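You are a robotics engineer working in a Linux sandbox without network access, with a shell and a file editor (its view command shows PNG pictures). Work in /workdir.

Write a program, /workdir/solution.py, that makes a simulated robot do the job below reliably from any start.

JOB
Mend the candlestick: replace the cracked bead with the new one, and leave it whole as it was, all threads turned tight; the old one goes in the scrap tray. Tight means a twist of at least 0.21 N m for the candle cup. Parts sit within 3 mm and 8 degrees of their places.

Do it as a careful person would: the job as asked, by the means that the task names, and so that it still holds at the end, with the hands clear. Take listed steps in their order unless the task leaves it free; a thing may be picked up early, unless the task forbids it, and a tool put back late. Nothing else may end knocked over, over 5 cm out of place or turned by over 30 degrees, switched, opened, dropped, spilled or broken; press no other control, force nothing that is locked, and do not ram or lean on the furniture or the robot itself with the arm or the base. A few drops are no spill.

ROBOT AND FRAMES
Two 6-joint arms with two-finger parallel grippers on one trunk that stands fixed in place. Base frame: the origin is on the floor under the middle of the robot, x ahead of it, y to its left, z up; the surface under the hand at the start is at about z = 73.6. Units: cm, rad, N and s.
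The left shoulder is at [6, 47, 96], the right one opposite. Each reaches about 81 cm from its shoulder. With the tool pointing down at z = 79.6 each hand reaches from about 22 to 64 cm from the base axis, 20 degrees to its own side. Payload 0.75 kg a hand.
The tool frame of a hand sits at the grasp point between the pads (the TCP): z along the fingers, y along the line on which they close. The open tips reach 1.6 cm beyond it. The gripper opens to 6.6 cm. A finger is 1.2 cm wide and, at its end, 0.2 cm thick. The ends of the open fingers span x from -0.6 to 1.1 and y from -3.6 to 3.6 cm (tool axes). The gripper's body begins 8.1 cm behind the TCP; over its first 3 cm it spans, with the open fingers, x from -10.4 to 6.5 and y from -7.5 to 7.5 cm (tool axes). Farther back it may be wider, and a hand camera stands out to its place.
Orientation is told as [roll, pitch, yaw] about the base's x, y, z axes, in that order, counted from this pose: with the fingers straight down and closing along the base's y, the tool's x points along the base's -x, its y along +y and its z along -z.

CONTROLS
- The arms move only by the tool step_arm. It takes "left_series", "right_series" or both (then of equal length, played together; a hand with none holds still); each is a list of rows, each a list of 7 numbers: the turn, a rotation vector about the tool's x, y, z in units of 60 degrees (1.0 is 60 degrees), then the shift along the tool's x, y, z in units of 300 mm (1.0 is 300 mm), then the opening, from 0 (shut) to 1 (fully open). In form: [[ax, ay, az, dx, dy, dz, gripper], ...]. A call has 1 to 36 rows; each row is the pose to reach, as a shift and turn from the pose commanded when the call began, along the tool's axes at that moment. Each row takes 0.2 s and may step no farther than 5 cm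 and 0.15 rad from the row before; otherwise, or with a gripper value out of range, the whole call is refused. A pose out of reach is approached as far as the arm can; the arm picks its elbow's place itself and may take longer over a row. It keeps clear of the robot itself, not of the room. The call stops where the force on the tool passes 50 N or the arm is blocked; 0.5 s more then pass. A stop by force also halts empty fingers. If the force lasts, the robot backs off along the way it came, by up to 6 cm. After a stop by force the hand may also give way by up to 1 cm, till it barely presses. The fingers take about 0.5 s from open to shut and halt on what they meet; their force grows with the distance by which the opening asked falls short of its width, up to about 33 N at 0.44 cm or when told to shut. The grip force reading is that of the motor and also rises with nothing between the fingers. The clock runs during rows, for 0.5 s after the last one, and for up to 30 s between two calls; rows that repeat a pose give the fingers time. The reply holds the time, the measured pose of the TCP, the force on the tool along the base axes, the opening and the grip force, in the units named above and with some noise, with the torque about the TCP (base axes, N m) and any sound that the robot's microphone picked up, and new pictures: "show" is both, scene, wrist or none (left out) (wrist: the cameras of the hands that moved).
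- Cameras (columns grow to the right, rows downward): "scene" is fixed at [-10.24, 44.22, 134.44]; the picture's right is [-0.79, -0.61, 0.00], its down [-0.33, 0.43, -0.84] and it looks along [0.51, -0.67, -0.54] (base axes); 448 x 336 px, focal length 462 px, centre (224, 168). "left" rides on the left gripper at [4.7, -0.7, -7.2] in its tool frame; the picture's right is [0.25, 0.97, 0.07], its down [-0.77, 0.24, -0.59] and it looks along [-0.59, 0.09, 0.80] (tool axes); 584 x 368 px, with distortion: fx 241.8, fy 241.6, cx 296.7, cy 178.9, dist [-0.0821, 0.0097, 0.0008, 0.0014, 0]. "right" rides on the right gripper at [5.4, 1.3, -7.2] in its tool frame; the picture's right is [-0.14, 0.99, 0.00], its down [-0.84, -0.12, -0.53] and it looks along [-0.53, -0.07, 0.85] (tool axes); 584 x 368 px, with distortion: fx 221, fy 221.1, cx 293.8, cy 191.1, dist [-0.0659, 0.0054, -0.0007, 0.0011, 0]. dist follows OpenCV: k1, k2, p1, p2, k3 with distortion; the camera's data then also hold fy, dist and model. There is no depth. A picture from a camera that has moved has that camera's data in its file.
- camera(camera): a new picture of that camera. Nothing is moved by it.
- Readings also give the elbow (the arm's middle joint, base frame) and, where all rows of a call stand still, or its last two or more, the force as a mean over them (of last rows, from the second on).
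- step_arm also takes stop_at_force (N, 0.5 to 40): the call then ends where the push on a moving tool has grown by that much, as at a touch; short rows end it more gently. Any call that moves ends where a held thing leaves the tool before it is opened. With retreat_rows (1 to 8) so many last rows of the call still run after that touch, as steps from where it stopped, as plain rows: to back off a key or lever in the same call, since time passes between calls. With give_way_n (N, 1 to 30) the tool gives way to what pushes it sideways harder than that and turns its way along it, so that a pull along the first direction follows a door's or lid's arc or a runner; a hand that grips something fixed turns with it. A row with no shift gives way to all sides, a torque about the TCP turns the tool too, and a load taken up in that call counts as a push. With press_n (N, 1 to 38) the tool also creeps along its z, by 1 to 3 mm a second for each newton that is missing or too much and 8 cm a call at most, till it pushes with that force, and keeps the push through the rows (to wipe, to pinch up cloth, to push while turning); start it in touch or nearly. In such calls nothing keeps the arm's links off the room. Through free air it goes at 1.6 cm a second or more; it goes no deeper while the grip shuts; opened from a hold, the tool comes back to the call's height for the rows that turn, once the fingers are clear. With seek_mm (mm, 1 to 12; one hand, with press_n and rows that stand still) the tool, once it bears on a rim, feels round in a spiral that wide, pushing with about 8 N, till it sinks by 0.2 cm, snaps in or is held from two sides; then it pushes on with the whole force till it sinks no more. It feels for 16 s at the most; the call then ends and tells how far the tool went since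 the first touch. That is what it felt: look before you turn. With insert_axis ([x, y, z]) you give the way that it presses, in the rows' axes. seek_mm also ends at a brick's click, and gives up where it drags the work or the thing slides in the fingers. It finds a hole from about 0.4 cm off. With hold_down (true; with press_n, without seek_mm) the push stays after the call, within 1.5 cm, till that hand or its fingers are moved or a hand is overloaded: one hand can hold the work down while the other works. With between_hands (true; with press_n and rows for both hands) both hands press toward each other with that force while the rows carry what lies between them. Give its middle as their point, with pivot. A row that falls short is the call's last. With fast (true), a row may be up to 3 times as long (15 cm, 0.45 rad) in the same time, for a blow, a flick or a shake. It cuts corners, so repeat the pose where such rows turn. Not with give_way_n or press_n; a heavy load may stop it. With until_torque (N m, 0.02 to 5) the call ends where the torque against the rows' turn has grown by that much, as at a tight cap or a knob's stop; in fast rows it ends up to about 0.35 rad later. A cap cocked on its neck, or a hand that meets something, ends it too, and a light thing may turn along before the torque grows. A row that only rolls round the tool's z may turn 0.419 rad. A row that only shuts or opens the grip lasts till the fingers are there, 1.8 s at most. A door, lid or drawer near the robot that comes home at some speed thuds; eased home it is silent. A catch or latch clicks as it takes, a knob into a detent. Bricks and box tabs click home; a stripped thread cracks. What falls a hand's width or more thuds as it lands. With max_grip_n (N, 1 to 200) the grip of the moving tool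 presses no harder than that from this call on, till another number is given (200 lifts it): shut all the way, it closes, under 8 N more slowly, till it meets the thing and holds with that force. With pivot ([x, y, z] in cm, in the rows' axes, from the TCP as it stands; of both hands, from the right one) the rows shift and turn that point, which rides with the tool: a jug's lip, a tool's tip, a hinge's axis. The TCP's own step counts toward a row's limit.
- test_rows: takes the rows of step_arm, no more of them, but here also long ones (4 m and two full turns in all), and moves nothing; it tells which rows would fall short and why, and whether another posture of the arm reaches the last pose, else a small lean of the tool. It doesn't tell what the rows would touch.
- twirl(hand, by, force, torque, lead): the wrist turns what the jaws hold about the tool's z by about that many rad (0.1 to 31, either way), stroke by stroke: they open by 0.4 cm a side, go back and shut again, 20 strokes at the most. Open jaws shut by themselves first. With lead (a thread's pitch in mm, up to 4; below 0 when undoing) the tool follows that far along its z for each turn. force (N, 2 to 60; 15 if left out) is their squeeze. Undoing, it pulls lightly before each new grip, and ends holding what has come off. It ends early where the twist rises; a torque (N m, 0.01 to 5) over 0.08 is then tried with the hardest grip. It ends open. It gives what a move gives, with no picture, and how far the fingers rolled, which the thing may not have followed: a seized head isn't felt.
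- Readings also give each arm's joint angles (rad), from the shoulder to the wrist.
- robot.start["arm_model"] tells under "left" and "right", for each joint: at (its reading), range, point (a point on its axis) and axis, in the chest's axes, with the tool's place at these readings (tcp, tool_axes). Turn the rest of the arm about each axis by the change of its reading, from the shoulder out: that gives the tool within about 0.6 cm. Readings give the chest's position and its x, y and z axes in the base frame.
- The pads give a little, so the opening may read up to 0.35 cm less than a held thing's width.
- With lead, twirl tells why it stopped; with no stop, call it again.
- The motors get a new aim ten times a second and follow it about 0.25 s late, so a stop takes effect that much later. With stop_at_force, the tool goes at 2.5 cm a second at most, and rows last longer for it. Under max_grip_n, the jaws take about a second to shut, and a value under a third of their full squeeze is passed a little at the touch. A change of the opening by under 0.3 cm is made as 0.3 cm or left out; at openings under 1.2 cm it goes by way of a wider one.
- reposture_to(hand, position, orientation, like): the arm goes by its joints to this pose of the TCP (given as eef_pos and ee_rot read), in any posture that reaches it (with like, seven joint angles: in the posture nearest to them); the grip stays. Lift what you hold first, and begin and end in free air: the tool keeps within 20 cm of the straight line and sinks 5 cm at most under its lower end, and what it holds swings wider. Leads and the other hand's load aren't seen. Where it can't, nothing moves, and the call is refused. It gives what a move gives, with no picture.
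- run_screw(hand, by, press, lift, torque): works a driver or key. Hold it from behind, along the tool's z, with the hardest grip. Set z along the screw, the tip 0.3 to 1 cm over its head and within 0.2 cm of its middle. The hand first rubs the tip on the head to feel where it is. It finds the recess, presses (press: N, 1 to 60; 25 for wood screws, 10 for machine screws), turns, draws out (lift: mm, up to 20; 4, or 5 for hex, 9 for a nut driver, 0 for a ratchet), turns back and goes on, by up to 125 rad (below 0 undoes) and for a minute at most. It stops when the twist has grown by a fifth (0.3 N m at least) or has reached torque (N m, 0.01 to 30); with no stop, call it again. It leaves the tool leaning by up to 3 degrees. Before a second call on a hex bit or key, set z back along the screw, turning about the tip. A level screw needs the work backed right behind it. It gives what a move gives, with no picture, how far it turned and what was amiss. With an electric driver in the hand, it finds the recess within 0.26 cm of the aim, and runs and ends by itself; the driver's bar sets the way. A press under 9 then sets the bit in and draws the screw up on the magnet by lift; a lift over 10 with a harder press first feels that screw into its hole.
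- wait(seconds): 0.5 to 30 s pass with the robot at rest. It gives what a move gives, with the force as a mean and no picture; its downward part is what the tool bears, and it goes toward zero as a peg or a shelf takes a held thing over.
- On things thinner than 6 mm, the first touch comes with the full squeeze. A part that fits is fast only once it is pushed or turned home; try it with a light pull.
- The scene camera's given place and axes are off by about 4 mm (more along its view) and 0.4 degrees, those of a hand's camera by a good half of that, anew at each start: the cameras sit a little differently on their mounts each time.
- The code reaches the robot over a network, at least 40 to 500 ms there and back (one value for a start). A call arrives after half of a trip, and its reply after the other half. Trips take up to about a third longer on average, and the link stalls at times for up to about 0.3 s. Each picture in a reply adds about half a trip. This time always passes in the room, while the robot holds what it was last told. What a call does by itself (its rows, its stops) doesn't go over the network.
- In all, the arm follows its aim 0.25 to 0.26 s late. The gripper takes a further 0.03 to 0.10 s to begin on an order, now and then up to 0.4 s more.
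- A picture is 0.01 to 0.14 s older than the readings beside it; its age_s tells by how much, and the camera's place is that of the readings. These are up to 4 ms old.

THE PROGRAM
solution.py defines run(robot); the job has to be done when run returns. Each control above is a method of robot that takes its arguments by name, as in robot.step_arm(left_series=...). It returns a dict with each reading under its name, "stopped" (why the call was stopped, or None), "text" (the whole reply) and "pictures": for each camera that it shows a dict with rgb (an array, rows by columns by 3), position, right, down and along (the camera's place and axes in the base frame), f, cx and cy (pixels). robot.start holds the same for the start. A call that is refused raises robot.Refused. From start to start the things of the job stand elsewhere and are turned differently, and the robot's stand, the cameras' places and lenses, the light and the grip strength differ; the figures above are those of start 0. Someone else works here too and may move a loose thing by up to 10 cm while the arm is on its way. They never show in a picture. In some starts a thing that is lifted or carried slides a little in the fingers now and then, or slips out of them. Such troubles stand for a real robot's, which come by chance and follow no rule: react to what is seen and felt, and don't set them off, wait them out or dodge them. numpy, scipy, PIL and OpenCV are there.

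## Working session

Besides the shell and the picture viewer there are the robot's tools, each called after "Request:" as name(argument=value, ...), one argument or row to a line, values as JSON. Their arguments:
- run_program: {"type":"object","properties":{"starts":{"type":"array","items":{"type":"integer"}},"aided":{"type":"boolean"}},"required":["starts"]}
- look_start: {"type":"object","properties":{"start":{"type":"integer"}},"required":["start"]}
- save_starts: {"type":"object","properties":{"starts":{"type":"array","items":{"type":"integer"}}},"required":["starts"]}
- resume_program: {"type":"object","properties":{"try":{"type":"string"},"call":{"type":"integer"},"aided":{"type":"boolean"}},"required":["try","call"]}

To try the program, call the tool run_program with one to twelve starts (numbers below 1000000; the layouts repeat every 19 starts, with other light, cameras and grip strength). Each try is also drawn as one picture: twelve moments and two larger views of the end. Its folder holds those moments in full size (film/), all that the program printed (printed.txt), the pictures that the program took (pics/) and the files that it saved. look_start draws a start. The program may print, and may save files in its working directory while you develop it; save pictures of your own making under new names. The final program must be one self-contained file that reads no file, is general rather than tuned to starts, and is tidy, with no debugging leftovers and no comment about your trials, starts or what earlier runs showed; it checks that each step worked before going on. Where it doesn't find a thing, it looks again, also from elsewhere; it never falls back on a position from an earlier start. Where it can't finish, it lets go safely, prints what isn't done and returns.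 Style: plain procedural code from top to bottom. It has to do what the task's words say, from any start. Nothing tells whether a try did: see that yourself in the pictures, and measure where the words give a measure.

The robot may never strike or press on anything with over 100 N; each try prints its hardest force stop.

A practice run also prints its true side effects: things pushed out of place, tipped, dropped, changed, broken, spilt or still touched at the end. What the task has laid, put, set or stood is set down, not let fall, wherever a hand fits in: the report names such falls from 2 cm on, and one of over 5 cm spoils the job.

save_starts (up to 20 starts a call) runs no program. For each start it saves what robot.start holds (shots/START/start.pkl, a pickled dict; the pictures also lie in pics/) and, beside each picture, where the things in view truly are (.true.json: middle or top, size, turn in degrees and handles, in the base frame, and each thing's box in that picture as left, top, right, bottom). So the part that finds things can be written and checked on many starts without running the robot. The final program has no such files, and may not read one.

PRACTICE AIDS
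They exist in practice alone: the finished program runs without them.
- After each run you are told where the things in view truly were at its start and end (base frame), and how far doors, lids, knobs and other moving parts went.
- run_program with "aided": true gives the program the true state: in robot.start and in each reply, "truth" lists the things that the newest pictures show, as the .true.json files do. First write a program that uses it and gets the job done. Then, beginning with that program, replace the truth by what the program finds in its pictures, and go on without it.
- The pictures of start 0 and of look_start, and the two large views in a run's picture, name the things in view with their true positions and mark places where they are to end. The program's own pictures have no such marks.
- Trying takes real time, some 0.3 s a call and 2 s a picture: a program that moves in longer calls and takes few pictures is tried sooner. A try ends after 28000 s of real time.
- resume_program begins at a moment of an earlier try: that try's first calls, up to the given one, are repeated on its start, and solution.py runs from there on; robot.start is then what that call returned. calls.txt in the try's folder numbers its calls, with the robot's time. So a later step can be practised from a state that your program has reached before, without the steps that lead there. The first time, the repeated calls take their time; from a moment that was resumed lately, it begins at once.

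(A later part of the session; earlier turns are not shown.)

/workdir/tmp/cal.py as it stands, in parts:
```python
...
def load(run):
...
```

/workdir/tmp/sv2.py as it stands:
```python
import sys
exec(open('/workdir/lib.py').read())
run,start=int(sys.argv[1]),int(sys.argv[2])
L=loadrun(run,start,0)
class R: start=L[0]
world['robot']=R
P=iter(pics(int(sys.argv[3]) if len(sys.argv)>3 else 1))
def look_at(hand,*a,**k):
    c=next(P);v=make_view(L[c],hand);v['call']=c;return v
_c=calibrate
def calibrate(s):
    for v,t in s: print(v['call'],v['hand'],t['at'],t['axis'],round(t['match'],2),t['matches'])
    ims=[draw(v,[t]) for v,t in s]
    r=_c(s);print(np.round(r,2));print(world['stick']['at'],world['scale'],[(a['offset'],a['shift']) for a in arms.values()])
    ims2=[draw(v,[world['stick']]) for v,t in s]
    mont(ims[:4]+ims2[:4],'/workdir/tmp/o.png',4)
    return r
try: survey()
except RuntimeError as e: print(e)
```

View /workdir/tmp/o1.png

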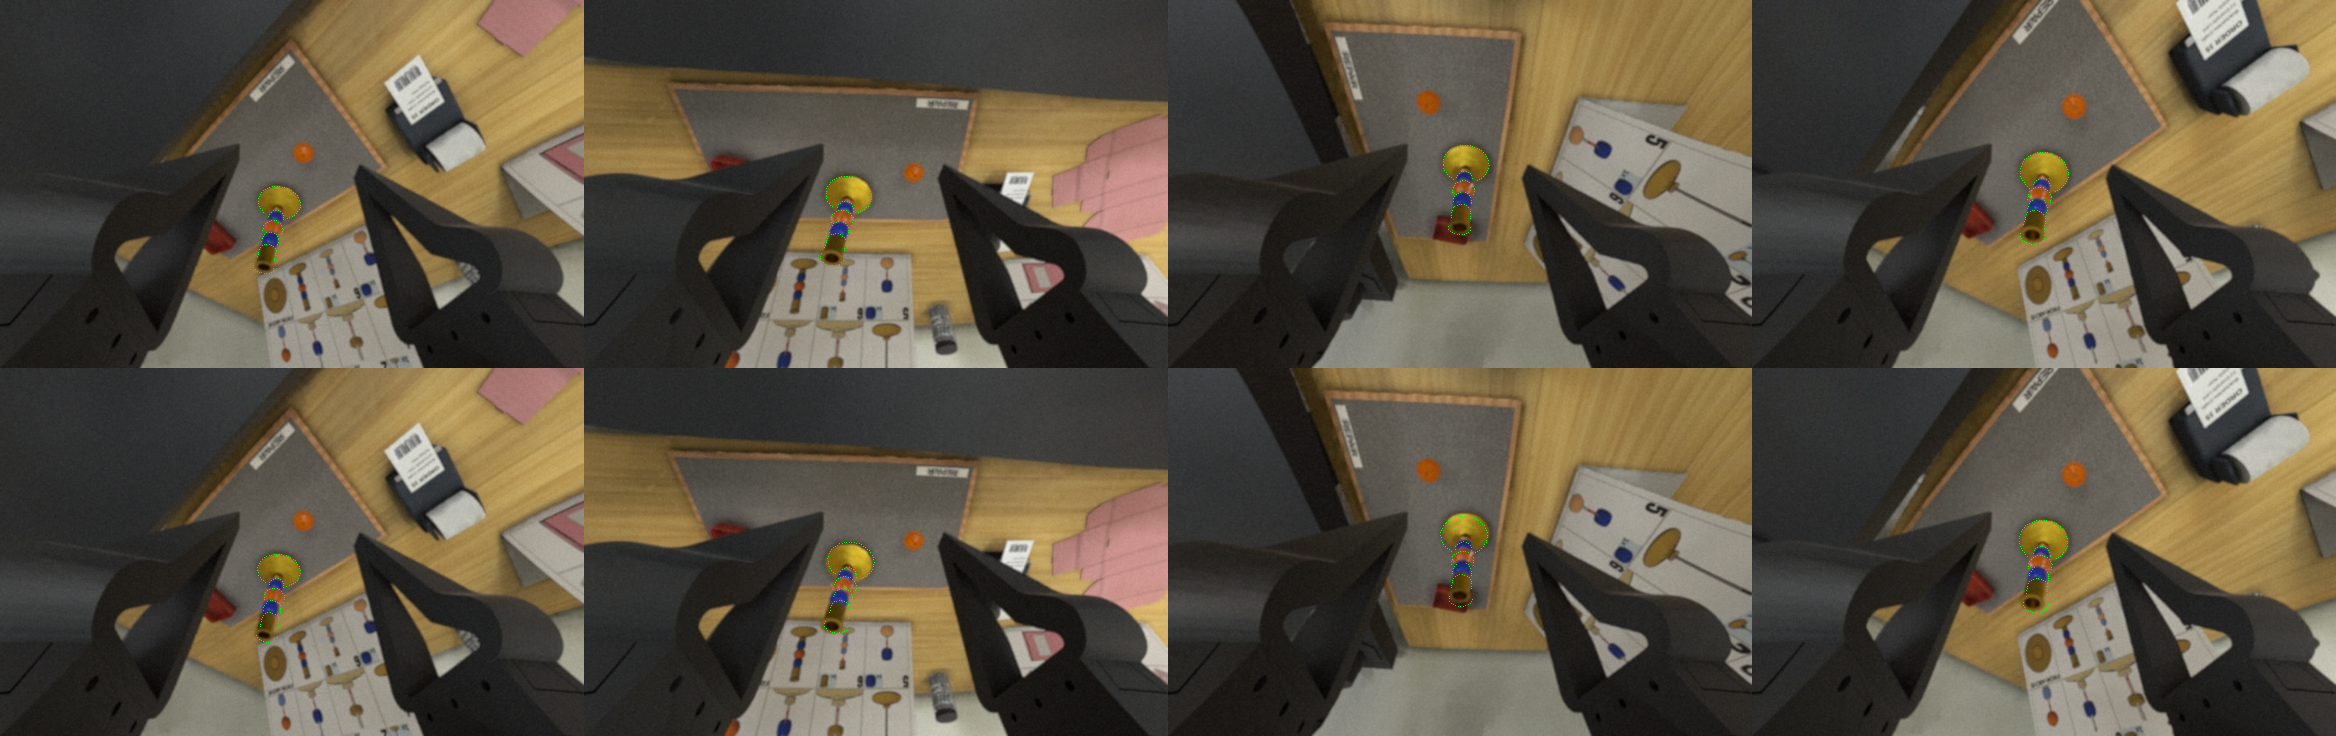

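```bash
cd /workdir && grep -h calibrate runs/02[2-3]_*/notes.txt runs/032_*/notes.txt | sort -t'(' -k2 | head -50; grep -l FAILED runs/02[2-3]_*/notes.txt | xargs grep -h "survey FAILED"
```

```text
23 calibrate  -> (0.70,0.28,0.36,0.70,0.85,0.95,0.91,0.80,0.96,0.84)
46 calibrate  -> (0.71,0.29,0.50,0.74,0.81,0.95,0.90,0.85,0.94,0.84)
69 calibrate  -> (0.71,0.65,0.74,0.74,0.86,0.94,0.90,0.85,0.97,0.88)
23 calibrate  -> (0.81,0.38,0.37,0.93,0.97,0.94,0.96,0.99,0.98,0.97)
23 calibrate  -> (0.81,0.89,0.94,0.83,0.95,0.89,0.91,0.98,0.98,0.91)
26 calibrate  -> (0.84,0.77,0.83,0.80,0.89,0.84,0.99,0.98,0.81,0.98)
23 calibrate  -> (0.85,0.90,0.91,0.85,0.92,0.82,0.91,0.87,0.91,0.76)
46 calibrate  -> (0.86,0.79,0.44,0.92,0.98,0.95,0.98,0.98,0.98,0.96)
23 calibrate  -> (0.87,0.83,0.87,0.88,0.86,0.82,0.86,0.80,0.91,0.94)
23 calibrate  -> (0.88,0.91,0.79,0.95,0.94,0.94,0.96,0.97,0.99,0.88)
23 calibrate  -> (0.88,0.93,0.88,0.92,0.92,0.96,0.97,0.99,0.93,0.92)
23 calibrate  -> (0.89,0.89,0.92,0.99,0.92,0.90,0.87,0.94,0.95,0.98)
23 calibrate  -> (0.89,0.93,0.97,0.98,0.86,0.88,0.90,0.86,0.96,0.90)
23 calibrate  -> (0.89,0.97,0.95,0.97,0.92,0.95,0.97,0.95,0.84,0.92)
23 calibrate  -> (0.90,0.91,0.91,0.97,0.90,0.91,0.90,0.93,0.92,0.93)
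23 calibrate  -> (0.91,0.94,0.98,0.97,0.91,0.83,0.94,0.95,0.88,0.94)
23 calibrate  -> (0.92,0.94,0.93,0.97,0.95,0.95,0.99,0.99,0.95,0.93)
23 calibrate  -> (0.92,0.99,0.94,0.97,0.99,0.92,0.98,0.98,0.96,0.93)
23 calibrate  -> (0.93,0.94,0.62,0.95,0.95,0.97,0.91,0.99,0.98,0.92)
23 calibrate  -> (0.93,0.94,0.99,0.99,0.91,0.90,0.94,0.98,0.89,0.96)
23 calibrate  -> (0.93,0.97,0.93,0.99,0.97,0.93,0.98,0.95,0.88,0.86)
26 calibrate  -> (0.93,0.97,0.94,0.98,0.95,0.98,0.98,0.97,0.95,0.94)
23 calibrate  -> (0.93,0.97,0.97,0.97,0.96,0.98,0.99,0.98,0.91,0.93)
23 calibrate  -> (0.94,0.91,0.95,0.99,0.96,0.80,0.94,0.90,0.89,0.99)
23 calibrate  -> (0.94,0.95,0.92,0.96,0.95,0.96,0.99,0.97,0.91,0.95)
23 calibrate  -> (0.94,0.96,0.95,0.95,0.93,0.96,0.99,0.98,0.97,0.94)
23 calibrate  -> (0.94,0.97,0.91,0.98,0.93,0.99,0.94,0.93,0.94,0.85)
23 calibrate  -> (0.95,0.89,0.96,0.99,0.99,0.88,0.94,0.98,0.95,0.95)
23 calibrate  -> (0.96,0.94,0.93,0.97,0.95,0.95,0.98,0.98,0.89,0.92)
26 calibrate  -> (0.96,0.94,0.93,0.98,0.92,0.97,0.99,0.98,0.92,0.94)
23 calibrate  -> (0.96,0.95,0.98,0.96,0.89,0.91,0.99,0.95,0.99,0.92)
23 calibrate  -> (0.96,0.96,0.95,0.97,0.92,0.95,0.99,0.98,0.92,0.98)
23 calibrate  -> (0.96,0.96,0.95,0.97,0.95,0.95,0.97,0.97,0.86,0.92)
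23 calibrate  -> (0.97,0.89,0.96,0.92,0.93,0.86,0.92,0.98,0.95)
23 calibrate  -> (0.97,0.99,0.98,0.98,0.93,0.96,0.98,0.93,0.97,0.91)
23 calibrate  -> (0.97,0.99,0.99,0.99,0.95,0.86,0.98,0.98,0.89,0.90)
23 calibrate  -> (0.98,0.96,0.99,0.98,0.95,0.96,0.97,0.96,0.96,0.96)
23 calibrate  -> (0.99,0.97,0.99,0.94,0.95,0.97,0.95,0.99,0.97,0.93)
23 calibrate  -> (0.99,0.97,0.99,0.98,0.94,0.96,0.96,0.99,0.86,0.95)
```

```bash
cd /workdir && python3 tmp/sv2.py 32 1107 24 | tail -3; python3 tmp/sv2.py 32 1107 47 | tail -2; python3 tmp/sv2.py 32 1031 24 | tail -2; python3 - <<'E'
import json,glob
for s in (1107,1031):
    for f in glob.glob(f'/workdir/shots/{s}/pics/*scene*.true.json'):
        d=json.load(open(f))
        T=d if isinstance(d,list) else d.get('things',d)
        for t in T:
            if any(k in t['name'] for k in('foot','cup','bead')): print(s,t['name'],t.get('centre'),t.get('size'))
E
```

```text
[0.72 0.29 0.5  0.74 0.81 0.95 0.91 0.85 0.94 0.84]
[39.79 -8.64 74.18] 0.9344413166887687 [(array([-0.02, -0.  , -0.  ,  0.08,  0.  ,  0.09]), array([0.09, 0.09, 0.03])), (array([ 0.  ,  0.  , -0.  , -0.03, -0.01,  0.07]), array([-0.09, -0.09, -0.04]))]
the views of the candlestick disagree
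[0.71 0.68 0.78 0.74 0.86 0.94 0.9  0.85 0.97 0.88]
[39.77 -8.72 74.31] 0.931461422274334 [(array([-0.02, -0.  , -0.  ,  0.09,  0.  ,  0.1 ]), array([0.1 , 0.08, 0.05])), (array([ 0.  ,  0.  , -0.  , -0.03, -0.01,  0.08]), array([-0.1 , -0.08, -0.06]))]
[0.84 0.75 0.42 0.92 0.98 0.95 0.98 0.98 0.98 0.96]
[39.85 -8.74 74.5 ] 0.9219266855051187 [(array([-0.03, -0.  , -0.  ,  0.09,  0.  ,  0.11]), array([0.12, 0.1 , 0.03])), (array([ 0.  ,  0.  ,  0.  , -0.03, -0.01,  0.09]), array([-0.12, -0.09, -0.04]))]
1107 candlestick foot [39.5, -8.2, 80.8] [9.2, 9.2, 12.8]
1107 large blue bead [39.5, -8.2, 79.4] [3.0, 3.0, 2.6]
1107 new bead [33.1, 4.0, 75.9] [3.7, 3.7, 3.0]
1107 large blue bead [39.5, -8.2, 84.9] [3.0, 3.0, 2.6]
1107 candle cup [39.5, -8.2, 88.1] [2.8, 2.8, 3.7]
1107 cracked bead [39.5, -8.2, 82.2] [3.7, 3.7, 3.0]
1031 candlestick foot [39.5, -8.2, 80.8] [9.2, 9.2, 12.8]
1031 large blue bead [39.5, -8.2, 79.4] [3.0, 3.0, 2.6]
1031 new bead [33.1, 4.0, 75.9] [3.7, 3.7, 3.0]
1031 large blue bead [39.5, -8.2, 84.9] [3.0, 3.0, 2.6]
1031 candle cup [39.5, -8.2, 88.1] [2.8, 2.8, 3.7]
1031 cracked bead [39.5, -8.2, 82.2] [3.7, 3.7, 3.0]
```

```bash
cd /workdir && cat src/c_move.py src/e_find.py
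```

```text
# ---------------------------------------------------------------- motion

def angles(hand):
    return joints(world["reply"], hand) + arms[hand]["offset"]


def pose(hand):
    return forward(hand, angles(hand))


def push(hand):
    """How hard the hand presses down, from the shoulder's torque alone, which leaves out the other joints' friction."""
    lever = forward(hand, angles(hand), True)[2][:, 1]
    reply = world["reply"]
    return (lever[:3] @ reply[hand + "_contact_force"] + 100 * lever[3:] @ reply[hand + "_torque"]) / lever[2]


def twist(hand):
    """The torque against a clockwise turn of the wrist."""
    return -forward(hand, joints(world["reply"], hand))[1][:, 2] @ world["reply"][hand + "_torque"]


def distance(hand, point):
    return norm(point[..., :2] - arms[hand]["points"][1][:2])


def nearer(point):
    return min(HANDS, key=lambda hand: distance(hand, point))


def outward(hand, point):
    """Level unit vector from the hand's shoulder toward the point."""
    return unit((point - arms[hand]["points"][1]) * [1, 1, 0])


def stance(hand, point, spin=0.0, lean=0.0):
    """Tool axes over a point: fingers down, spun from the arm's plane, then leaning camera down (degrees)."""
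    out = outward(hand, point)
    upright = turn(UP * np.arctan2(out[1], out[0])) @ TOOL_DOWN
    return upright @ turn(np.radians([0, 0, spin])) @ turn(np.radians([0, -lean, 0]))


def turning(swing):
    """The most that this change of the joints turns the tool."""
    return np.abs(swing[[0, 3, 5]]).sum() + abs(swing[[1, 2, 4]].sum())


def play(hand, rows, aim, **options):
    """Play rows that end at these joint aims, and check that the load is still between the fingers."""
    arm = arms[hand]
    rows = np.c_[rows, np.full(len(rows), arm["grip"])].tolist()
    reply = world["reply"] = world["robot"].step_arm(**{hand + "_series": rows}, **options)
    arm["aim"] = aim
    if reply["stopped"] or "out of reach" in reply["text"]:
        arm.update(aim=joints(reply, hand), lead=LEAD)
    if arm["load"] and reply[hand + "_width"] < 2.0:
        name, arm["load"] = arm["load"]["name"], None
        world["loose"][name] = part(name, resting(name, pose(hand)[0]))
        raise RuntimeError(f"the {name} slipped out of the fingers")
    require(not reply["stopped"] or "until_torque" in options, reply["stopped"])
    return reply


def send(hand, aims):
    """Pass through a list of joint aims, with more put in where they lie far apart."""
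    path = []
    for start, end in zip([arms[hand]["aim"]] + aims, aims):
        path += list(np.linspace(start, end, int(turning(end - start) / 0.14) + 2)[1:])
    for first in range(0, len(path), 36):
        batch = path[first:first + 36]
        tcp, tool = forward(hand, arms[hand]["aim"])
        rows = [np.r_[rotvec(tool.T @ axes) / np.radians(60), tool.T @ (at - tcp) / 30]
                for at, axes in (forward(hand, aim) for aim in batch)]
        play(hand, rows, batch[-1])


def hold_still(hand, rows, **options):
    return play(hand, np.zeros((rows, 6)), arms[hand]["aim"], **options)


def set_grip(hand, opening):
    arms[hand]["grip"] = min(opening / OPENING, 1.0)
    return hold_still(hand, 5)[hand + "_width"]


def roll(hand, angle, step=0.3, **options):
    """Turn the wrist alone; above 0 is clockwise seen from above."""
    count = min(int(abs(angle) / step) + 1, 36)
    rows = np.outer(np.arange(1, count + 1) / count, [0, 0, angle / np.radians(60), 0, 0, 0])
    return play(hand, rows, arms[hand]["aim"] + [0, 0, 0, 0, 0, arms[hand]["sense"] * angle], **options)


def move(hand, tcp, tool, step=2.5):
    """Go along a line, `step` cm a row. Each joint's aim leads by what that joint has been lagging in that direction;
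    the shoulder sticks most and sits out small moves."""
    arm, start = arms[hand], angles(hand)
    end = inverse(hand, tcp, tool, start, False)
    at, axes = forward(hand, end)
    shoulder = norm(at - tcp) > 0.02 or norm(rotvec(tool @ axes.T)) > 0.012
    end = inverse(hand, tcp, tool, start, shoulder)
    here, there, swing = forward(hand, start)[0], forward(hand, end)[0], end - start
    count = int(max(norm(there - here) / step, turning(swing) / 0.1)) + 1
    aims, way, turned = [], np.zeros(6), start
    for share in np.arange(count + 1) / count:
        q = start + max(share, 0.5 / count) * swing
        q = inverse(hand, here + max(share, 0.5 / count) * (there - here), forward(hand, q)[1], q, shoulder)
        moving = np.abs(q - turned) > [0.0005, 0.002, 0.002, 0.004, 0.0015, 0.004]
        way, turned = np.where(moving, np.sign(q - turned), way), np.where(moving, q, turned)
        led = q - arm["offset"] + np.where(way > 0, arm["lead"][1], arm["lead"][0])
        aims.append(np.where(way, led, np.clip(arm["aim"], *(q - arm["offset"] + arm["lead"]))))
    send(hand, aims + aims[-1:])
    if abs(push(hand)) < 6:
        short = np.clip(end - angles(hand), -0.015, 0.015) * np.abs(way)
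        arm["lead"] = np.sort(arm["lead"] + short * (0.25 + np.outer([-0.12, 0.12], way)), axis=0)


def settle(hand, tcp, tool):
    """Correct until the tool rests close to the pose."""
    for _ in range(4):
        at, axes = pose(hand)
        if norm((tcp - at)[:2]) < 0.12 and abs(tcp[2] - at[2]) < 0.25 and norm(rotvec(tool @ axes.T)) < 0.025:
            break
        move(hand, tcp, tool, 0.5)
    require(norm(tcp - pose(hand)[0]) < 0.9, "the hand doesn't get to its place")


def rise(hand, height, step=0.2):
    """Lift straight up by at least about this height; slowly, since the tool swerves at speed."""
    tcp, tool = pose(hand)
    for _ in range(3):
        move(hand, tcp + height * UP, tool, step)
        if pose(hand)[0][2] > tcp[2] + height - 0.5:
            break


def cross_to(hand, tcp, tool):
    """Go up, across above everything on the bench, and down to the pose."""
    level = world["bench"] + world["height"]
    at, axes = pose(hand)
    if norm((tcp - at)[:2]) > 2 or norm(rotvec(tool @ axes.T)) > 0.2:
        if at[2] < level - 1.5:
            move(hand, np.r_[at[:2], level], axes, 1.5)
        if tcp[2] < level - 1.5:
            move(hand, np.r_[tcp[:2], level], tool)
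    move(hand, tcp, tool, 2.5 if tcp[2] >= level - 1.5 else 1.2)


def park(hand):
    if not arms[hand]["parked"]:
        place = np.r_[arms[hand]["points"][1][:2] * [1, 0.9] + [32, 0], world["bench"] + 29]
        cross_to(hand, place, stance(hand, place))
        arms[hand]["parked"] = True


def travel(hand, tcp, tool):
    """Go to the pose, with the other hand out of the way."""
    park(HANDS[hand == "left"])
    arms[hand]["parked"] = False
    cross_to(hand, tcp, tool)


# ---------------------------------------------------------------- finding things

def look(hand):
    """A new view; what the hand carries is measured in it, in case it has slid, then masked out."""
    view, load = make_view(hold_still(hand, 1, show="wrist"), hand), arms[hand]["load"]
    if not load:
        return view
    unmasked, thing = [dict(view, free=np.ones_like(view["free"]))], carried(hand)
    fits = (fit(unmasked, dict(thing, at=thing["at"] - slide * UP), (0.2, 0.3, 0.003)) for slide in 0.6 * np.arange(6))
    found = next(fits)
    if found["match"] < 0.42:
        slid = max(fits, key=lambda other: other["match"])
        found = slid if slid["match"] > found["match"] + 0.2 else found
    seen = (found["at"] - view["tcp"]) @ view["tool"] * [1, 0, 1]
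    if found["match"] > 0.42 and norm(seen - load["at"]) > 0.17:
        load["at"] = seen
    return without(view, carried(hand))


def carried(hand):
    load, (tcp, tool) = arms[hand]["load"], pose(hand)
    return part(load["name"], tcp + tool @ load["at"], tool @ load["axis"])


def views_of(point, back=4.0):
    """Views of the place where a thing was last seen, then of the whole bench."""
    hands = [hand for hand in HANDS if arms[hand]["load"]] or sorted(HANDS, key=lambda hand: distance(hand, point))
    for spin in (0, 60, -60):
        yield look_at(hands[0], point, spin, back)
    yield from sweep(hands)


def set_stack(count):
    """Note how many of the upper three parts are on the rod; an undone cup sits higher by its thread."""
    slack = 0.015 * max(world["undone"], 0)
    parts = [(name, height + slack * (name in PARTS["cup"]["shapes"])) for name, height in STACKS[count]]
    world.update(stick=body(parts, world["stick"]["at"]), height=22.5 if count == 3 else 19.5)


def see_stick(view):
    """Measure the candlestick again where it is thought to stand."""
    stick = world["stick"]
    found = fit([view], body(stick["parts"], np.r_[stick["at"][:2], world["bench"]]))
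    require(found["match"] > 0.4, "the candlestick isn't where it stood")
    world["stick"] = found
    return found["at"]


def capped(view, stick):
    """Whether the cup hides the top of the upper blue bead."""
    pixels = project(view, stick["at"] + world["scale"] * (0.8 * CIRCLE + 12.76 * UP))[None]
    return np.mean(sample(view["blue"], pixels)) < 0.4


def find_stick():
    """Find the candlestick anew and tell how many of the upper three parts are on its rod."""
    for view in views_of(world["stick"]["at"], 11):
        for count in (3, 2, 1, 0):
            found = spot_candlestick(view, STACKS[count], (3.0, 0.4, 0.003))
            if found and found["matches"][2 + min(count, 2)] > 0.27:
                count = 2 + int(capped(view, found)) if count > 1 else count
                world["stick"] = found
                set_stack(count)
                return count
    raise RuntimeError("the candlestick isn't to be seen standing")


def spot_tray(views):
    """Fit the rim of the red tray, whose floor may shine pale; tells whether the views show all of it."""
    redness = chart(views, "red", 2.4)
    for level in (0.6, 0.45, 0.75):
        red = cv2.morphologyEx((redness > level).astype(np.uint8), cv2.MORPH_CLOSE, np.ones((3, 3)))
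        cv2.drawContours(red, cv2.findContours(red, cv2.RETR_EXTERNAL, cv2.CHAIN_APPROX_NONE)[0], -1, 1, cv2.FILLED)
        red = cv2.morphologyEx(red, cv2.MORPH_OPEN, cv2.getStructuringElement(cv2.MORPH_ELLIPSE, (13, 13)))
        count, labels = cv2.connectedComponents(red)
        for cells in sorted((GRID[labels == label] for label in range(1, count)), key=len, reverse=True):
            box = cv2.minAreaRect(cells.astype(np.float32))
            if 6.2 < min(box[1]) < 10.5 and 8 < max(box[1]) < 13 and inside(world["board"], box[0]) > -10:
                corners = np.c_[cv2.boxPoints(box), np.full(4, world["bench"] + 2.7)]
                world["rim"] = np.linspace(corners, np.roll(corners, 1, 0), 8, endpoint=False).reshape(-1, 3)
                return True
    return False


def find_tray():
    """Find the scrap tray, and measure it from two sides."""
    for view in views_of(world["rim"].mean(0) if len(world["rim"]) else world["stick"]["at"]):
        if spot_tray([view]):
            place = world["rim"].mean(0)
            if spot_tray([look_at(nearer(place), place, spin, 0) for spin in (-70, 70)]):
                return world["rim"].mean(0)
    raise RuntimeError("the scrap tray isn't to be seen")


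def inside(polygon, point):
    """How far the point lies inside the polygon, seen from above."""
    if not len(polygon):
        return -np.inf
    return cv2.pointPolygonTest(polygon[..., :2].astype(np.float32), (float(point[0]), float(point[1])), True)


def in_tray(point):
    return inside(world["rim"][:4], point) > 0


def resting(name, point):
    """Where the middle of the part is when it stands at this place."""
    return np.r_[point[:2], world["bench"] + 0.5 * in_tray(point) + size(name, "half")]


def spot_part(name, views, margin):
    """A loose part, taken as standing upright, in the tray or up to `margin` cm off the board, or None."""
    views = [without(view, world["stick"], int(name != "cup")) for view in views]
    others = [thing for other, thing in world["loose"].items() if other != name]
    best = dict(match=0.3)
    for view in views:
        for pixel in blobs(view, SHAPES[PARTS[name]["shapes"][0]][0], 60)[:8]:
            place = on_level(view, pixel, world["bench"] + size(name, "half"))
            near = in_tray(place) or inside(world["board"], place) > -margin
            if near and all(norm(place - thing["at"]) > 2 for thing in others):
                found = fit(views, part(name, resting(name, place)), (1.0, 0.5, 0.003), (8, 4, 2))
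                if found["match"] > best["match"] and abs(found["at"][2] - place[2]) < 2:
                    best = found
    return best if "at" in best else None


def glimpses(name):
    """(view, place, match that would confirm it) wherever the part seems to lie. Beyond the board stands a leaflet
    with drawings of the parts, so the search goes there last, with all views together."""
    views = []
    for view in views_of(world["loose"].get(name, world["stick"])["at"]):
        views.append(view)
        found = spot_part(name, [view], 3)
        if found:
            yield view, found["at"], 0.45
    found = spot_part(name, views, 25)
    if found:
        yield look_at(nearer(found["at"]), found["at"]), found["at"], 0.55


def fit_attitude(name, views, place):
    """Fit the part upright, and also tipped over in every direction."""
    upright = fit(views, part(name, place), (1.0, 0.5, 0.003))
    if name == "cup" and upright["matches"][1] > 0.7 and abs(upright["at"][2] - resting(name, place)[2]) < 0.5:
        return upright
    axes = [*CIRCLE[::6], -UP] if name == "cup" else [*CIRCLE[:36:9], *unit(CIRCLE[::12] + UP)]
    fits = [fit(views, part(name, place, axis), (1.0, 0.5, 0.3), (10, 6, 4, 3, 2, 2)) for axis in axes]
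    tipped = max(fits, key=lambda thing: thing["closeness"])
    level = tipped["axis"][2] if name == "cup" else abs(tipped["axis"][2])
    return tipped if level < 0.95 and tipped["closeness"] > upright["closeness"] + 0.08 else upright


def cracks(view, bead):
    """The share of an orange bead's face that pale, thin lines cover."""
    outside = np.ones_like(view["free"])
    cover(outside, project(view, bead["at"] + 0.92 * world["scale"] * surface("orange", 0, bead["axis"])), 1)
    lines = cv2.morphologyEx(cv2.GaussianBlur(view["rgb"][..., 1], (0, 0), 0.6), cv2.MORPH_TOPHAT, np.ones((5, 5)))
    face = view["free"] > outside
    return np.sum(face & (lines > 0.08 * view["rgb"][..., 0])) / (face.sum() + 1)


def find_part(name):
    """Find a loose part, and see from three sides how it lies."""
    for first, place, enough in glimpses(name):
        views = [first] + [look_at(nearer(place), place, spin, 8, low=True) for spin in (-70, 70)]
        views = [without(view, world["stick"], int(name != "cup")) for view in views]
        found = fit_attitude(name, views, place)
        if found["match"] < enough or found["at"][2] < world["bench"] - 0.2:
            continue
        whole = name == "cracked bead" and np.median([cracks(view, found) for view in views]) < 0.045
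        if whole and not in_tray(place):
            world["loose"]["new bead"] = found
        else:
            world["loose"][name] = found
            return found
    raise RuntimeError(f"the {name} isn't to be seen")
```

```bash
cd /workdir && cat src/f_plan.py src/g_handle.py src/h_job.py
```

```text
# ---------------------------------------------------------------- choosing grips

def worker():
    """The hand that works on the rod."""
    return nearer(world["stick"]["at"])


def taker(name):
    """The hand that brings the part to where it belongs."""
    return nearer(world["rim"].mean(0)) if name == "cracked bead" else worker()


def over_rod(point):
    return norm((point - world["stick"]["at"])[:2]) < 1


def obstacles(name, centre):
    """Points (x, y, z, extra clearance) that stand for everything but the part itself and the rod that it is on."""
    stick = world["stick"]
    balls = [np.r_[thing["at"], 2.2] for other, thing in world["loose"].items() if other != name]
    balls += [np.r_[point, -0.5 if in_tray(centre) else 0.2] for point in world["rim"]]
    balls += [np.r_[stick["at"] + 4.0 * point, 0.9] for point in CIRCLE[::4]]
    if not over_rod(centre):
        balls += [np.r_[stick["at"] + height * UP, 0.4] for height in np.linspace(3, ROD_TOP, 12)]
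        balls += [np.r_[stick["at"] + height * UP, 2.0] for _, height in stick["parts"]]
    return np.array(balls)


def strain(hand, centre, tool, balls):
    """How awkward it is to hold a part here with these tool axes: reach, room for the hand, and lean."""
    arm, tcp = arms[hand], centre - tool @ HOLD
    wrist = tcp - arm["hand"] * tool[:, 2]
    span, side = wrist - arm["points"][1], np.cross(UP, outward(hand, wrist))
    stretch = norm(span) / arm["length"]
    upper_arm, forearm = (turn(way * side * np.arccos(min(stretch, 1))) @ unit(span) for way in (-1, 1))
    if stretch > 0.982 or upper_arm[2] < 0.21 or np.cross(forearm, tool[:, 2]) @ side < 0.3:
        return np.inf
    x, y, z = ((balls[:, :3] - tcp) @ tool).T
    back, spread = np.minimum(1.6 - z, 9), 2.6 if in_tray(centre) else 3.6
    fingers = np.max([np.abs(y) - spread - 0.42 * back, np.abs(x - 0.25) - 0.6 - 0.3 * back, -back], axis=0)
    housing = np.max([np.abs(y) - 7.5, np.abs(x + 1.7) - 8.7, z + 7], axis=0)
    gap = np.min(np.minimum(fingers, housing) - balls[:, 3])
    cost = 10 * max(1.5 - gap, 0) ** 2 + 80 * max(stretch - 0.93, 0) + 6 * abs(tool[2, 0])
    cost += 10 * max(TRUNK - tcp[0] + 9 * tool[0, 2], 0)
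    for corner in tcp + np.array([[x, y, -8.1] for x in (-10.4, 6.5) for y in (-6, 6)]) @ tool.T:
        height = corner[2] - world["bench"]
        cost += 10 * max(2.5 - height, 0) + 0.15 * max(11 - height, 0) * np.clip(-inside(world["board"], corner), 0, 5)
    return cost


def grips(hand, name, centres, spins, leans):
    """(cost, tool axes) of the level pinches with which the hand can hold the part at all these places."""
    balls = obstacles(name, centres[0])
    if over_rod(centres[0]):  # with more lean the camera loses sight of the foot
        leans = [lean for lean in leans if abs(lean) <= 20]
    tools = [(abs(spin) / 200, stance(hand, centres[0], spin, lean)) for spin in spins for lean in leans]
    costs = [(extra + max(strain(hand, centre, tool, balls) for centre in centres), tool) for extra, tool in tools]
    return [(cost, tool) for cost, tool in costs if cost < 25]


def tilt_of(name, level):
    """Degrees from upright, given the upward share of the part's axis; a bead stands on either end."""
    return np.degrees(np.arccos(np.clip(level if name == "cup" else abs(level), -1, 1)))


def plan(hand, name, axis, starts, ends, care):
    """(cost, hand, tool axes to pick, tool axes to put down); care is the cost of a degree of tilt at the end."""
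    spins, best = SPINS, (np.inf, hand, None, None)
    if abs(axis[2]) < 0.96:
        out = outward(hand, starts[0])
        along = np.degrees(np.arctan2(np.cross(axis, out)[2], axis @ out))
        spins = [spin for spin in along + np.arange(-270, 271, 90) if abs(spin) < 160]
    puts = grips(hand, name, ends, SPINS, LEANS)
    for pick_cost, pick in grips(hand, name, starts, spins, LEANS):
        pick_cost += 15 * sum(norm(rotvec(pick @ failed.T)) < 0.15 for failed in world["tried"])
        for put_cost, put in puts:
            tilt = tilt_of(name, put[2] @ (axis @ pick))
            rolls = tilt > 22 and abs(tilt - tilt_of(name, axis[2])) > 4
            cost = pick_cost + put_cost + care * (tilt + 40 * rolls)
            if cost < best[0]:
                best = cost, hand, pick, put
    return best


def on_rod(name):
    """The part's middle on its seat, and lifted clear of the rod."""
    at = world["stick"]["at"]
    return [at + size(name, "seat") * UP, at + (world["scale"] * ROD_TOP + size(name, "half") + 1) * UP]


def free_spot(name, hand):
    """A free place on the felt for the part, within reach of this hand and of the one that takes it from there."""
    cells, reach = world["room"], distance(taker(name), world["room"])
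    away = norm(cells - world["stick"]["at"][:2])
    cost = 0.1 * away + 2 * np.maximum(13 - away, 0) + 4 * np.maximum(distance(hand, cells) - REACH, 0)
    cost += 0.05 * np.abs(reach - 42) + 0.6 * np.maximum(reach - 55, 0) + 2 * np.maximum(TRUNK + 2 - cells[:, 0], 0)
    for other, thing in world["loose"].items():
        cost += (other != name) * np.maximum(9 - norm(cells - thing["at"][:2]), 0) ** 2
    for point in world["rim"]:
        cost += np.maximum(6 - norm(cells - point[:2]), 0) ** 2
    return resting(name, cells[cost.argmin()])


# ---------------------------------------------------------------- handling

def pinch(hand, name, measure="radius"):
    width = set_grip(hand, 0)
    require(-0.6 < width - 2 * size(name, measure) < 0.3, f"the fingers didn't close on the {name}")


def take_hold(hand, name, thing):
    """Shut the fingers on the part, and note how it sits in them."""
    pinch(hand, name, "half" if abs(thing["axis"] @ pose(hand)[1][:, 1]) > 0.7 else "radius")
    tcp, tool = pose(hand)
    arms[hand]["load"] = dict(name=name, at=(thing["at"] - tcp) @ tool * [1, 0, 1], axis=thing["axis"] @ tool, rest=0)
    world["loose"].pop(name, None)
    look(hand)


def let_go(hand, height=4.0, gap=1.4):
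    """Ease off, open the fingers and draw them up clear of the part."""
    arm = arms[hand]
    move(hand, *pose(hand))
    arm["load"] = None
    set_grip(hand, world["reply"][hand + "_width"] + gap)
    rise(hand, height, 0.3)
    arm["grip"] = 1.0


def aim_load(hand, centre, tool):
    """The tool pose that brings the middle of the carried part to this place."""
    return centre - tool @ arms[hand]["load"]["at"], tool


def lower(hand, centre, tool):
    """Let the carried part down slowly, till its middle is at this place or something bears it."""
    for _ in range(14):
        height = carried(hand)["at"][2] - centre[2]
        if height < 0.08 or push(hand) > 6:
            break
        move(hand, *aim_load(hand, centre + max(height - 2.0, height / 2 - 0.4) * UP, tool), 0.2)
    return carried(hand)["at"][2] - centre[2]


def pick_up(hand, name, tool):
    """Close in on a loose part, measuring it again on the way, and lift it."""
    thing = world["loose"][name]
    world["tried"].append(tool)
    travel(hand, thing["at"] - tool @ HOLD + 9 * UP, tool)
    for height, step in ((4.5, 0.8), (0.5, 0.4), (0.0, 0.3), (None, None)):
        thing = fit([without(look(hand), world["stick"], 1)], thing, (0.5, 0.05, 0.003))
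        require(thing["match"] > 0.4, f"the {name} isn't where it lay")
        if step:
            move(hand, thing["at"] - tool @ HOLD + height * UP, tool, step)
    settle(hand, thing["at"] - tool @ HOLD, tool)
    for _ in range(3):
        if push(hand) > 4:  # fingertips that bear on the felt would drag the board along
            move(hand, pose(hand)[0] + 0.15 * UP, tool, 0.2)
    take_hold(hand, name, thing)
    world["tried"].clear()
    rise(hand, 3.0, 0.6)


def set_down(hand, centre, tool):
    """Stand the carried part on the felt or in the tray, once the place is seen and felt to be free.
    A part that touches down too high at two places is taken to hang that much lower in the fingers."""
    load, tray = arms[hand]["load"], in_tray(centre)
    travel(hand, *aim_load(hand, centre + 11 * UP, tool))
    view, name = look(hand), load["name"]
    pixels = project(view, centre - size(name, "half") * UP + np.array([0.7 * CIRCLE, 1.4 * CIRCLE, 2.1 * CIRCLE]))
    taken = view["red"] < 0.15 if tray else view["grey"] < 0.5
    if np.mean(sample(taken * view["free"], pixels)) < 0.3:
        move(hand, *aim_load(hand, centre + 3 * UP, tool), 1.0)
        look(hand)
        rest = lower(hand, centre, tool)
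        if rest < load["rest"] + 1.0:
            world["loose"][name] = carried(hand)
            return let_go(hand, gap=0.9 if tray else 1.4)
        load["rest"] = rest
    world["room"] = world["room"][norm(world["room"] - centre[:2]) > 5]
    raise RuntimeError(f"the place for the {name} isn't free")


def reach_for_rod(hand, seat, tool):
    """Bring the open fingers down round the rod, to this height over the board."""
    travel(hand, world["stick"]["at"] + (world["height"] - 1) * UP, tool)
    for height in (seat + 4.0, seat + 0.5):
        move(hand, see_stick(look(hand)) + height * UP - tool @ HOLD, tool, 0.5)
    settle(hand, see_stick(look(hand)) + seat * UP - tool @ HOLD, tool)


def draw_nearer(hand, whole):
    """Lift the candlestick by its cup or by the rod's tip, and stand it where the hand reaches it from above."""
    require(not whole or world["undone"] < 20, "the candlestick stands too far off, with its cup loose")
    at = world["stick"]["at"]
    tool = stance(hand, at, 0, 18)
    reach_for_rod(hand, size("cup", "seat") - (0 if whole else 0.55), tool)
    require(set_grip(hand, 0) > (2.0 if whole else 0.1), "the fingers didn't close on the candlestick")
    goal = pose(hand)[0] - (distance(hand, at) - REACH + 1.3) * outward(hand, at)
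    rise(hand, 2.4)
    for height in np.arange(2.4, -1.5, -0.3):
        move(hand, goal + height * UP, tool, 0.2)
        if push(hand) > 3 and pose(hand)[0][2] < goal[2] + 0.6:
            break
    let_go(hand)


def lift_off(hand, name):
    """Take the part between the open fingers and draw it up off the rod."""
    stick = see_stick(look(hand))
    thing = part(name, stick + world["scale"] * world["stick"]["parts"][-1][1] * UP)
    take_hold(hand, name, thing)
    set_stack(PARTS[name]["level"] - 1)
    tool, clear = pose(hand)[1], on_rod(name)[1]
    for _ in range(10):
        height = carried(hand)["at"][2]
        if height > clear[2]:
            return
        move(hand, *aim_load(hand, np.r_[clear[:2], height + 1.6], tool), 0.2)
        foot = fit([look(hand)], world["stick"], (0.3, 2.0, 0.003))
        if foot["match"] > 0.4 and foot["at"][2] > stick[2] + 0.6:
            break
    lower(hand, thing["at"], tool)
    set_stack(PARTS[name]["level"])
    let_go(hand)
    raise RuntimeError(f"the {name} doesn't come off the rod")


def thread(hand, tool):
    """Guide the carried part's hole over the rod's tip, and let the part down on its seat."""
    name = arms[hand]["load"]["name"]
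    tip = (world["scale"] * ROD_TOP + size(name, "half")) * UP
    tool = turn(np.cross(tool @ arms[hand]["load"]["axis"], UP)) @ tool
    travel(hand, *aim_load(hand, world["stick"]["at"] + tip + 3.5 * UP, tool))
    for nudge in [0 * UP, *(0.22 * CIRCLE[[0, 36, 18, 54]] @ tool.T * [1, 1, 0])]:
        touches = 0
        for _ in range(14):
            goal = see_stick(look(hand)) + tip + nudge
            gap = carried(hand)["at"] - goal
            if gap[2] < -0.45 and norm(gap[:2]) < 0.6:
                rest = lower(hand, np.r_[carried(hand)["at"][:2], on_rod(name)[0][2]], tool)
                if rest < 0.7:
                    set_stack(PARTS[name]["level"])
                    return
                break
            touches += push(hand) > 5
            if touches > 2:
                break
            sink = max(gap[2] / 2, 0.5) if norm(gap[:2]) < 0.15 or gap[2] > 1.2 else 0.0
            move(hand, *aim_load(hand, goal + (gap[2] - sink) * UP, tool), 0.25)
        rise(hand, goal[2] + 1.2 - carried(hand)["at"][2])
    raise RuntimeError(f"the {name} doesn't go on the rod")


# ---------------------------------------------------------------- the cup's thread

def wind(hand, spin):
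    """Open, wind the wrist to this spin, and centre the wrist's axis on the rod."""
    move(hand, *pose(hand))
    set_grip(hand, 5.8)
    tcp = pose(hand)[0]
    tool = stance(hand, tcp, spin)
    roll(hand, arms[hand]["sense"] * (inverse(hand, tcp, tool, angles(hand)) - angles(hand))[5], 0.4)
    settle(hand, see_stick(look(hand)) + size("cup", "seat") * UP, tool)


def grip_cup(hand, spin, force):
    """Grip the cup anew and bear down through it, so that the foot can't turn on the felt."""
    wind(hand, spin)
    pinch(hand, "cup")
    for _ in range(20):
        if push(hand) > force:
            return
        send(hand, [arms[hand]["aim"] + [0, 0.008 * share, 0, 0, 0, 0] for share in (0.5, 1, 1)])
    raise RuntimeError("the cup gives way under the hand")


def turn_cup(hand, angle, step, **options):
    """Turn the gripped cup, keeping count of its thread; tells whether the turn was cut short."""
    before = angles(hand)[5]
    stopped = roll(hand, angle, step, **options)["stopped"]
    world["undone"] = min(world["undone"] - arms[hand]["sense"] * (angles(hand)[5] - before), THREAD)
    set_stack(3)
    return stopped


def unscrew(hand):
    """Break the cup loose, then run it out of its thread."""
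    world["undone"] = np.clip(world["undone"], 0, THREAD - 10)
    for force in PRESSES:
        grip_cup(hand, 60, force)
        turn_cup(hand, -0.7, 0.08)
        if twist(hand) > -0.13:
            break
    while world["undone"] < THREAD:
        grip_cup(hand, 150, 3)
        turn_cup(hand, -5.25, 0.3)
    wind(hand, 0)


def tighten(hand):
    """Run the cup down its thread, then nip it up till the twist beyond the wrist's own friction is at its mark."""
    idle = [0.05]
    for _ in range(8):
        grip_cup(hand, -150, 6)
        if turn_cup(hand, 5.25, 0.15, until_torque=0.15) or twist(hand) > np.median(idle) + 0.12:
            break
        idle.append(twist(hand))
    for force, margin in zip(PRESSES, (1.4, 1.3, 1.25, 1.15)):
        grip_cup(hand, -60, force)
        twists = [0.0]
        for _ in range(12):
            turn_cup(hand, 0.06, 0.04)
            twists.append(twist(hand) - np.median(idle))
            if np.mean(twists[-2:]) > margin * TIGHT:
                return
    raise RuntimeError("the cup doesn't come tight")


# ---------------------------------------------------------------- the steps of the job

def on_top(name):
    """Look whether the part is on the rod; nothing may be above it or missing below it."""
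    count = find_stick()
    if distance(worker(), world["stick"]["at"]) > REACH + 0.5 * (world["undone"] != 0):
        draw_nearer(worker(), count == 3)
        count = find_stick()
        require(distance(worker(), world["stick"]["at"]) < REACH, "the candlestick still stands too far off")
    require(PARTS[name]["level"] - count in (0, 1), "the rod doesn't carry what it should")
    return count == PARTS[name]["level"]


def put_aside(hand):
    """Stand the carried part, as upright as it can be held, on a free place."""
    name, axis = arms[hand]["load"]["name"], arms[hand]["load"]["axis"]
    centre, lean = free_spot(name, hand), np.clip(np.degrees(np.arctan(axis[0] / axis[2])), -30, 40)
    options = grips(hand, name, [centre], SPINS, [lean]) or grips(hand, name, [centre], SPINS, LEANS)
    require(options, f"there is no room to put the {name} down")
    set_down(hand, centre, min(options, key=lambda option: option[0])[1])


def fetch(name, ends, care):
    """Pick up a loose part so that it can be held upright at these places; gives the tool axes for that.
    A part that lies tipped or out of reach is first stood up nearer, by either hand."""
    for limit in (11, 16, 20, 25, 30):
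        thing = find_part(name)
        cost, hand, pick, put = plan(taker(name), name, thing["axis"], [thing["at"]], ends, care)
        if cost < limit + 15 * in_tray(ends[0]):
            pick_up(hand, name, pick)
            return put
        options = [plan(hand, name, thing["axis"], [thing["at"]], [free_spot(name, hand)], 0.8) for hand in HANDS]
        cost, hand, pick, put = min(options)
        require(cost < np.inf, f"no hand gets at the {name}")
        pick_up(hand, name, pick)
        set_down(hand, free_spot(name, hand), put)
    raise RuntimeError(f"the {name} can't be got upright within reach")


def take_off(name):
    if on_top(name):
        hand = worker()
        reach_for_rod(hand, size(name, "seat"), stance(hand, world["stick"]["at"]))
        if name == "cup":
            unscrew(hand)
        lift_off(hand, name)
        put_aside(hand)


def take_out(name):
    """Take the part off the rod: straight to the tray where one hand reaches both, else onto the felt."""
    if on_top(name):
        centre = resting(name, world["rim"].mean(0))
        cost, hand, pick, put = min(plan(hand, name, UP, on_rod(name), [centre], 0.3) for hand in HANDS)
        if cost < (15 if distance(taker(name), free_spot(name, worker())) < 60 else 60):
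            reach_for_rod(hand, size(name, "seat"), pick)
            lift_off(hand, name)
            set_down(hand, centre, put)
        else:
            take_off(name)


def scrap(name):
    """See that the loose part lies in the tray, and bring it there if it doesn't."""
    for _ in range(3):
        centre = resting(name, find_tray())
        if in_tray(find_part(name)["at"]):
            return
        set_down(taker(name), centre, fetch(name, [centre], 0.15))
    raise RuntimeError(f"the {name} isn't in the tray")


def put_on(name):
    if not on_top(name):
        hand = worker()
        thread(hand, fetch(name, on_rod(name), 5))
        let_go(hand, on_rod(name)[1][2] + 3 - pose(hand)[0][2])
        require(on_top(name), f"the {name} isn't on the rod")
    world["loose"].pop(name, None)


def screw_on(name):
    put_on(name)
    hand = worker()
    reach_for_rod(hand, size(name, "seat"), stance(hand, world["stick"]["at"]))
    tighten(hand)
    let_go(hand, 5)
    if world["undone"] > 15:
        take_off(name)
        raise RuntimeError("the cup jammed before it was down")
    require(on_top(name), "the candlestick isn't whole")


def free_hands():
    """Put down what a hand still carries, and get the fingers clear."""
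    for hand in HANDS:
        if arms[hand]["load"]:
            rise(hand, max(world["bench"] + 18 - pose(hand)[0][2], 1), 0.4)
            put_aside(hand)
        elif arms[hand]["grip"] < 1:
            let_go(hand)


def withdraw():
    for hand in HANDS:
        park(hand)


def attempt(title, step, *arguments):
    """Do a step, beginning it again with free hands where it goes wrong; tells whether it got done."""
    for _ in range(6):
        try:
            free_hands()
            step(*arguments)
            return True
        except (RuntimeError, ValueError, cv2.error, world["robot"].Refused) as trouble:
            print(f"Trying to {title}: {trouble}.")
    return False


def run(robot):
    set_up(robot)
    steps = [("find the candlestick", survey),
             ("find the scrap tray", find_tray),
             ("find the new bead", find_part, "new bead"),
             ("unscrew the cup", take_off, "cup"),
             ("see the cup on the bench", find_part, "cup"),
             ("take off the upper blue bead", take_off, "blue bead"),
             ("see the blue bead on the bench", find_part, "blue bead"),
             ("take off the cracked bead", take_out, "cracked bead"),
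             ("put the cracked bead in the tray", scrap, "cracked bead"),
             ("thread the new bead", put_on, "new bead"),
             ("thread the blue bead", put_on, "blue bead"),
             ("screw the cup on tight", screw_on, "cup")]
    left_over, stuck = [], False
    for title, step, *arguments in steps:
        if stuck or not attempt(title, step, *arguments):
            left_over.append(title)
            stuck = stuck or step is not scrap
    if not attempt("get the hands clear", withdraw):
        left_over.append("get the hands clear")
    print(f"Not done: {', '.join(left_over)}." if left_over else "The candlestick is mended.")
```

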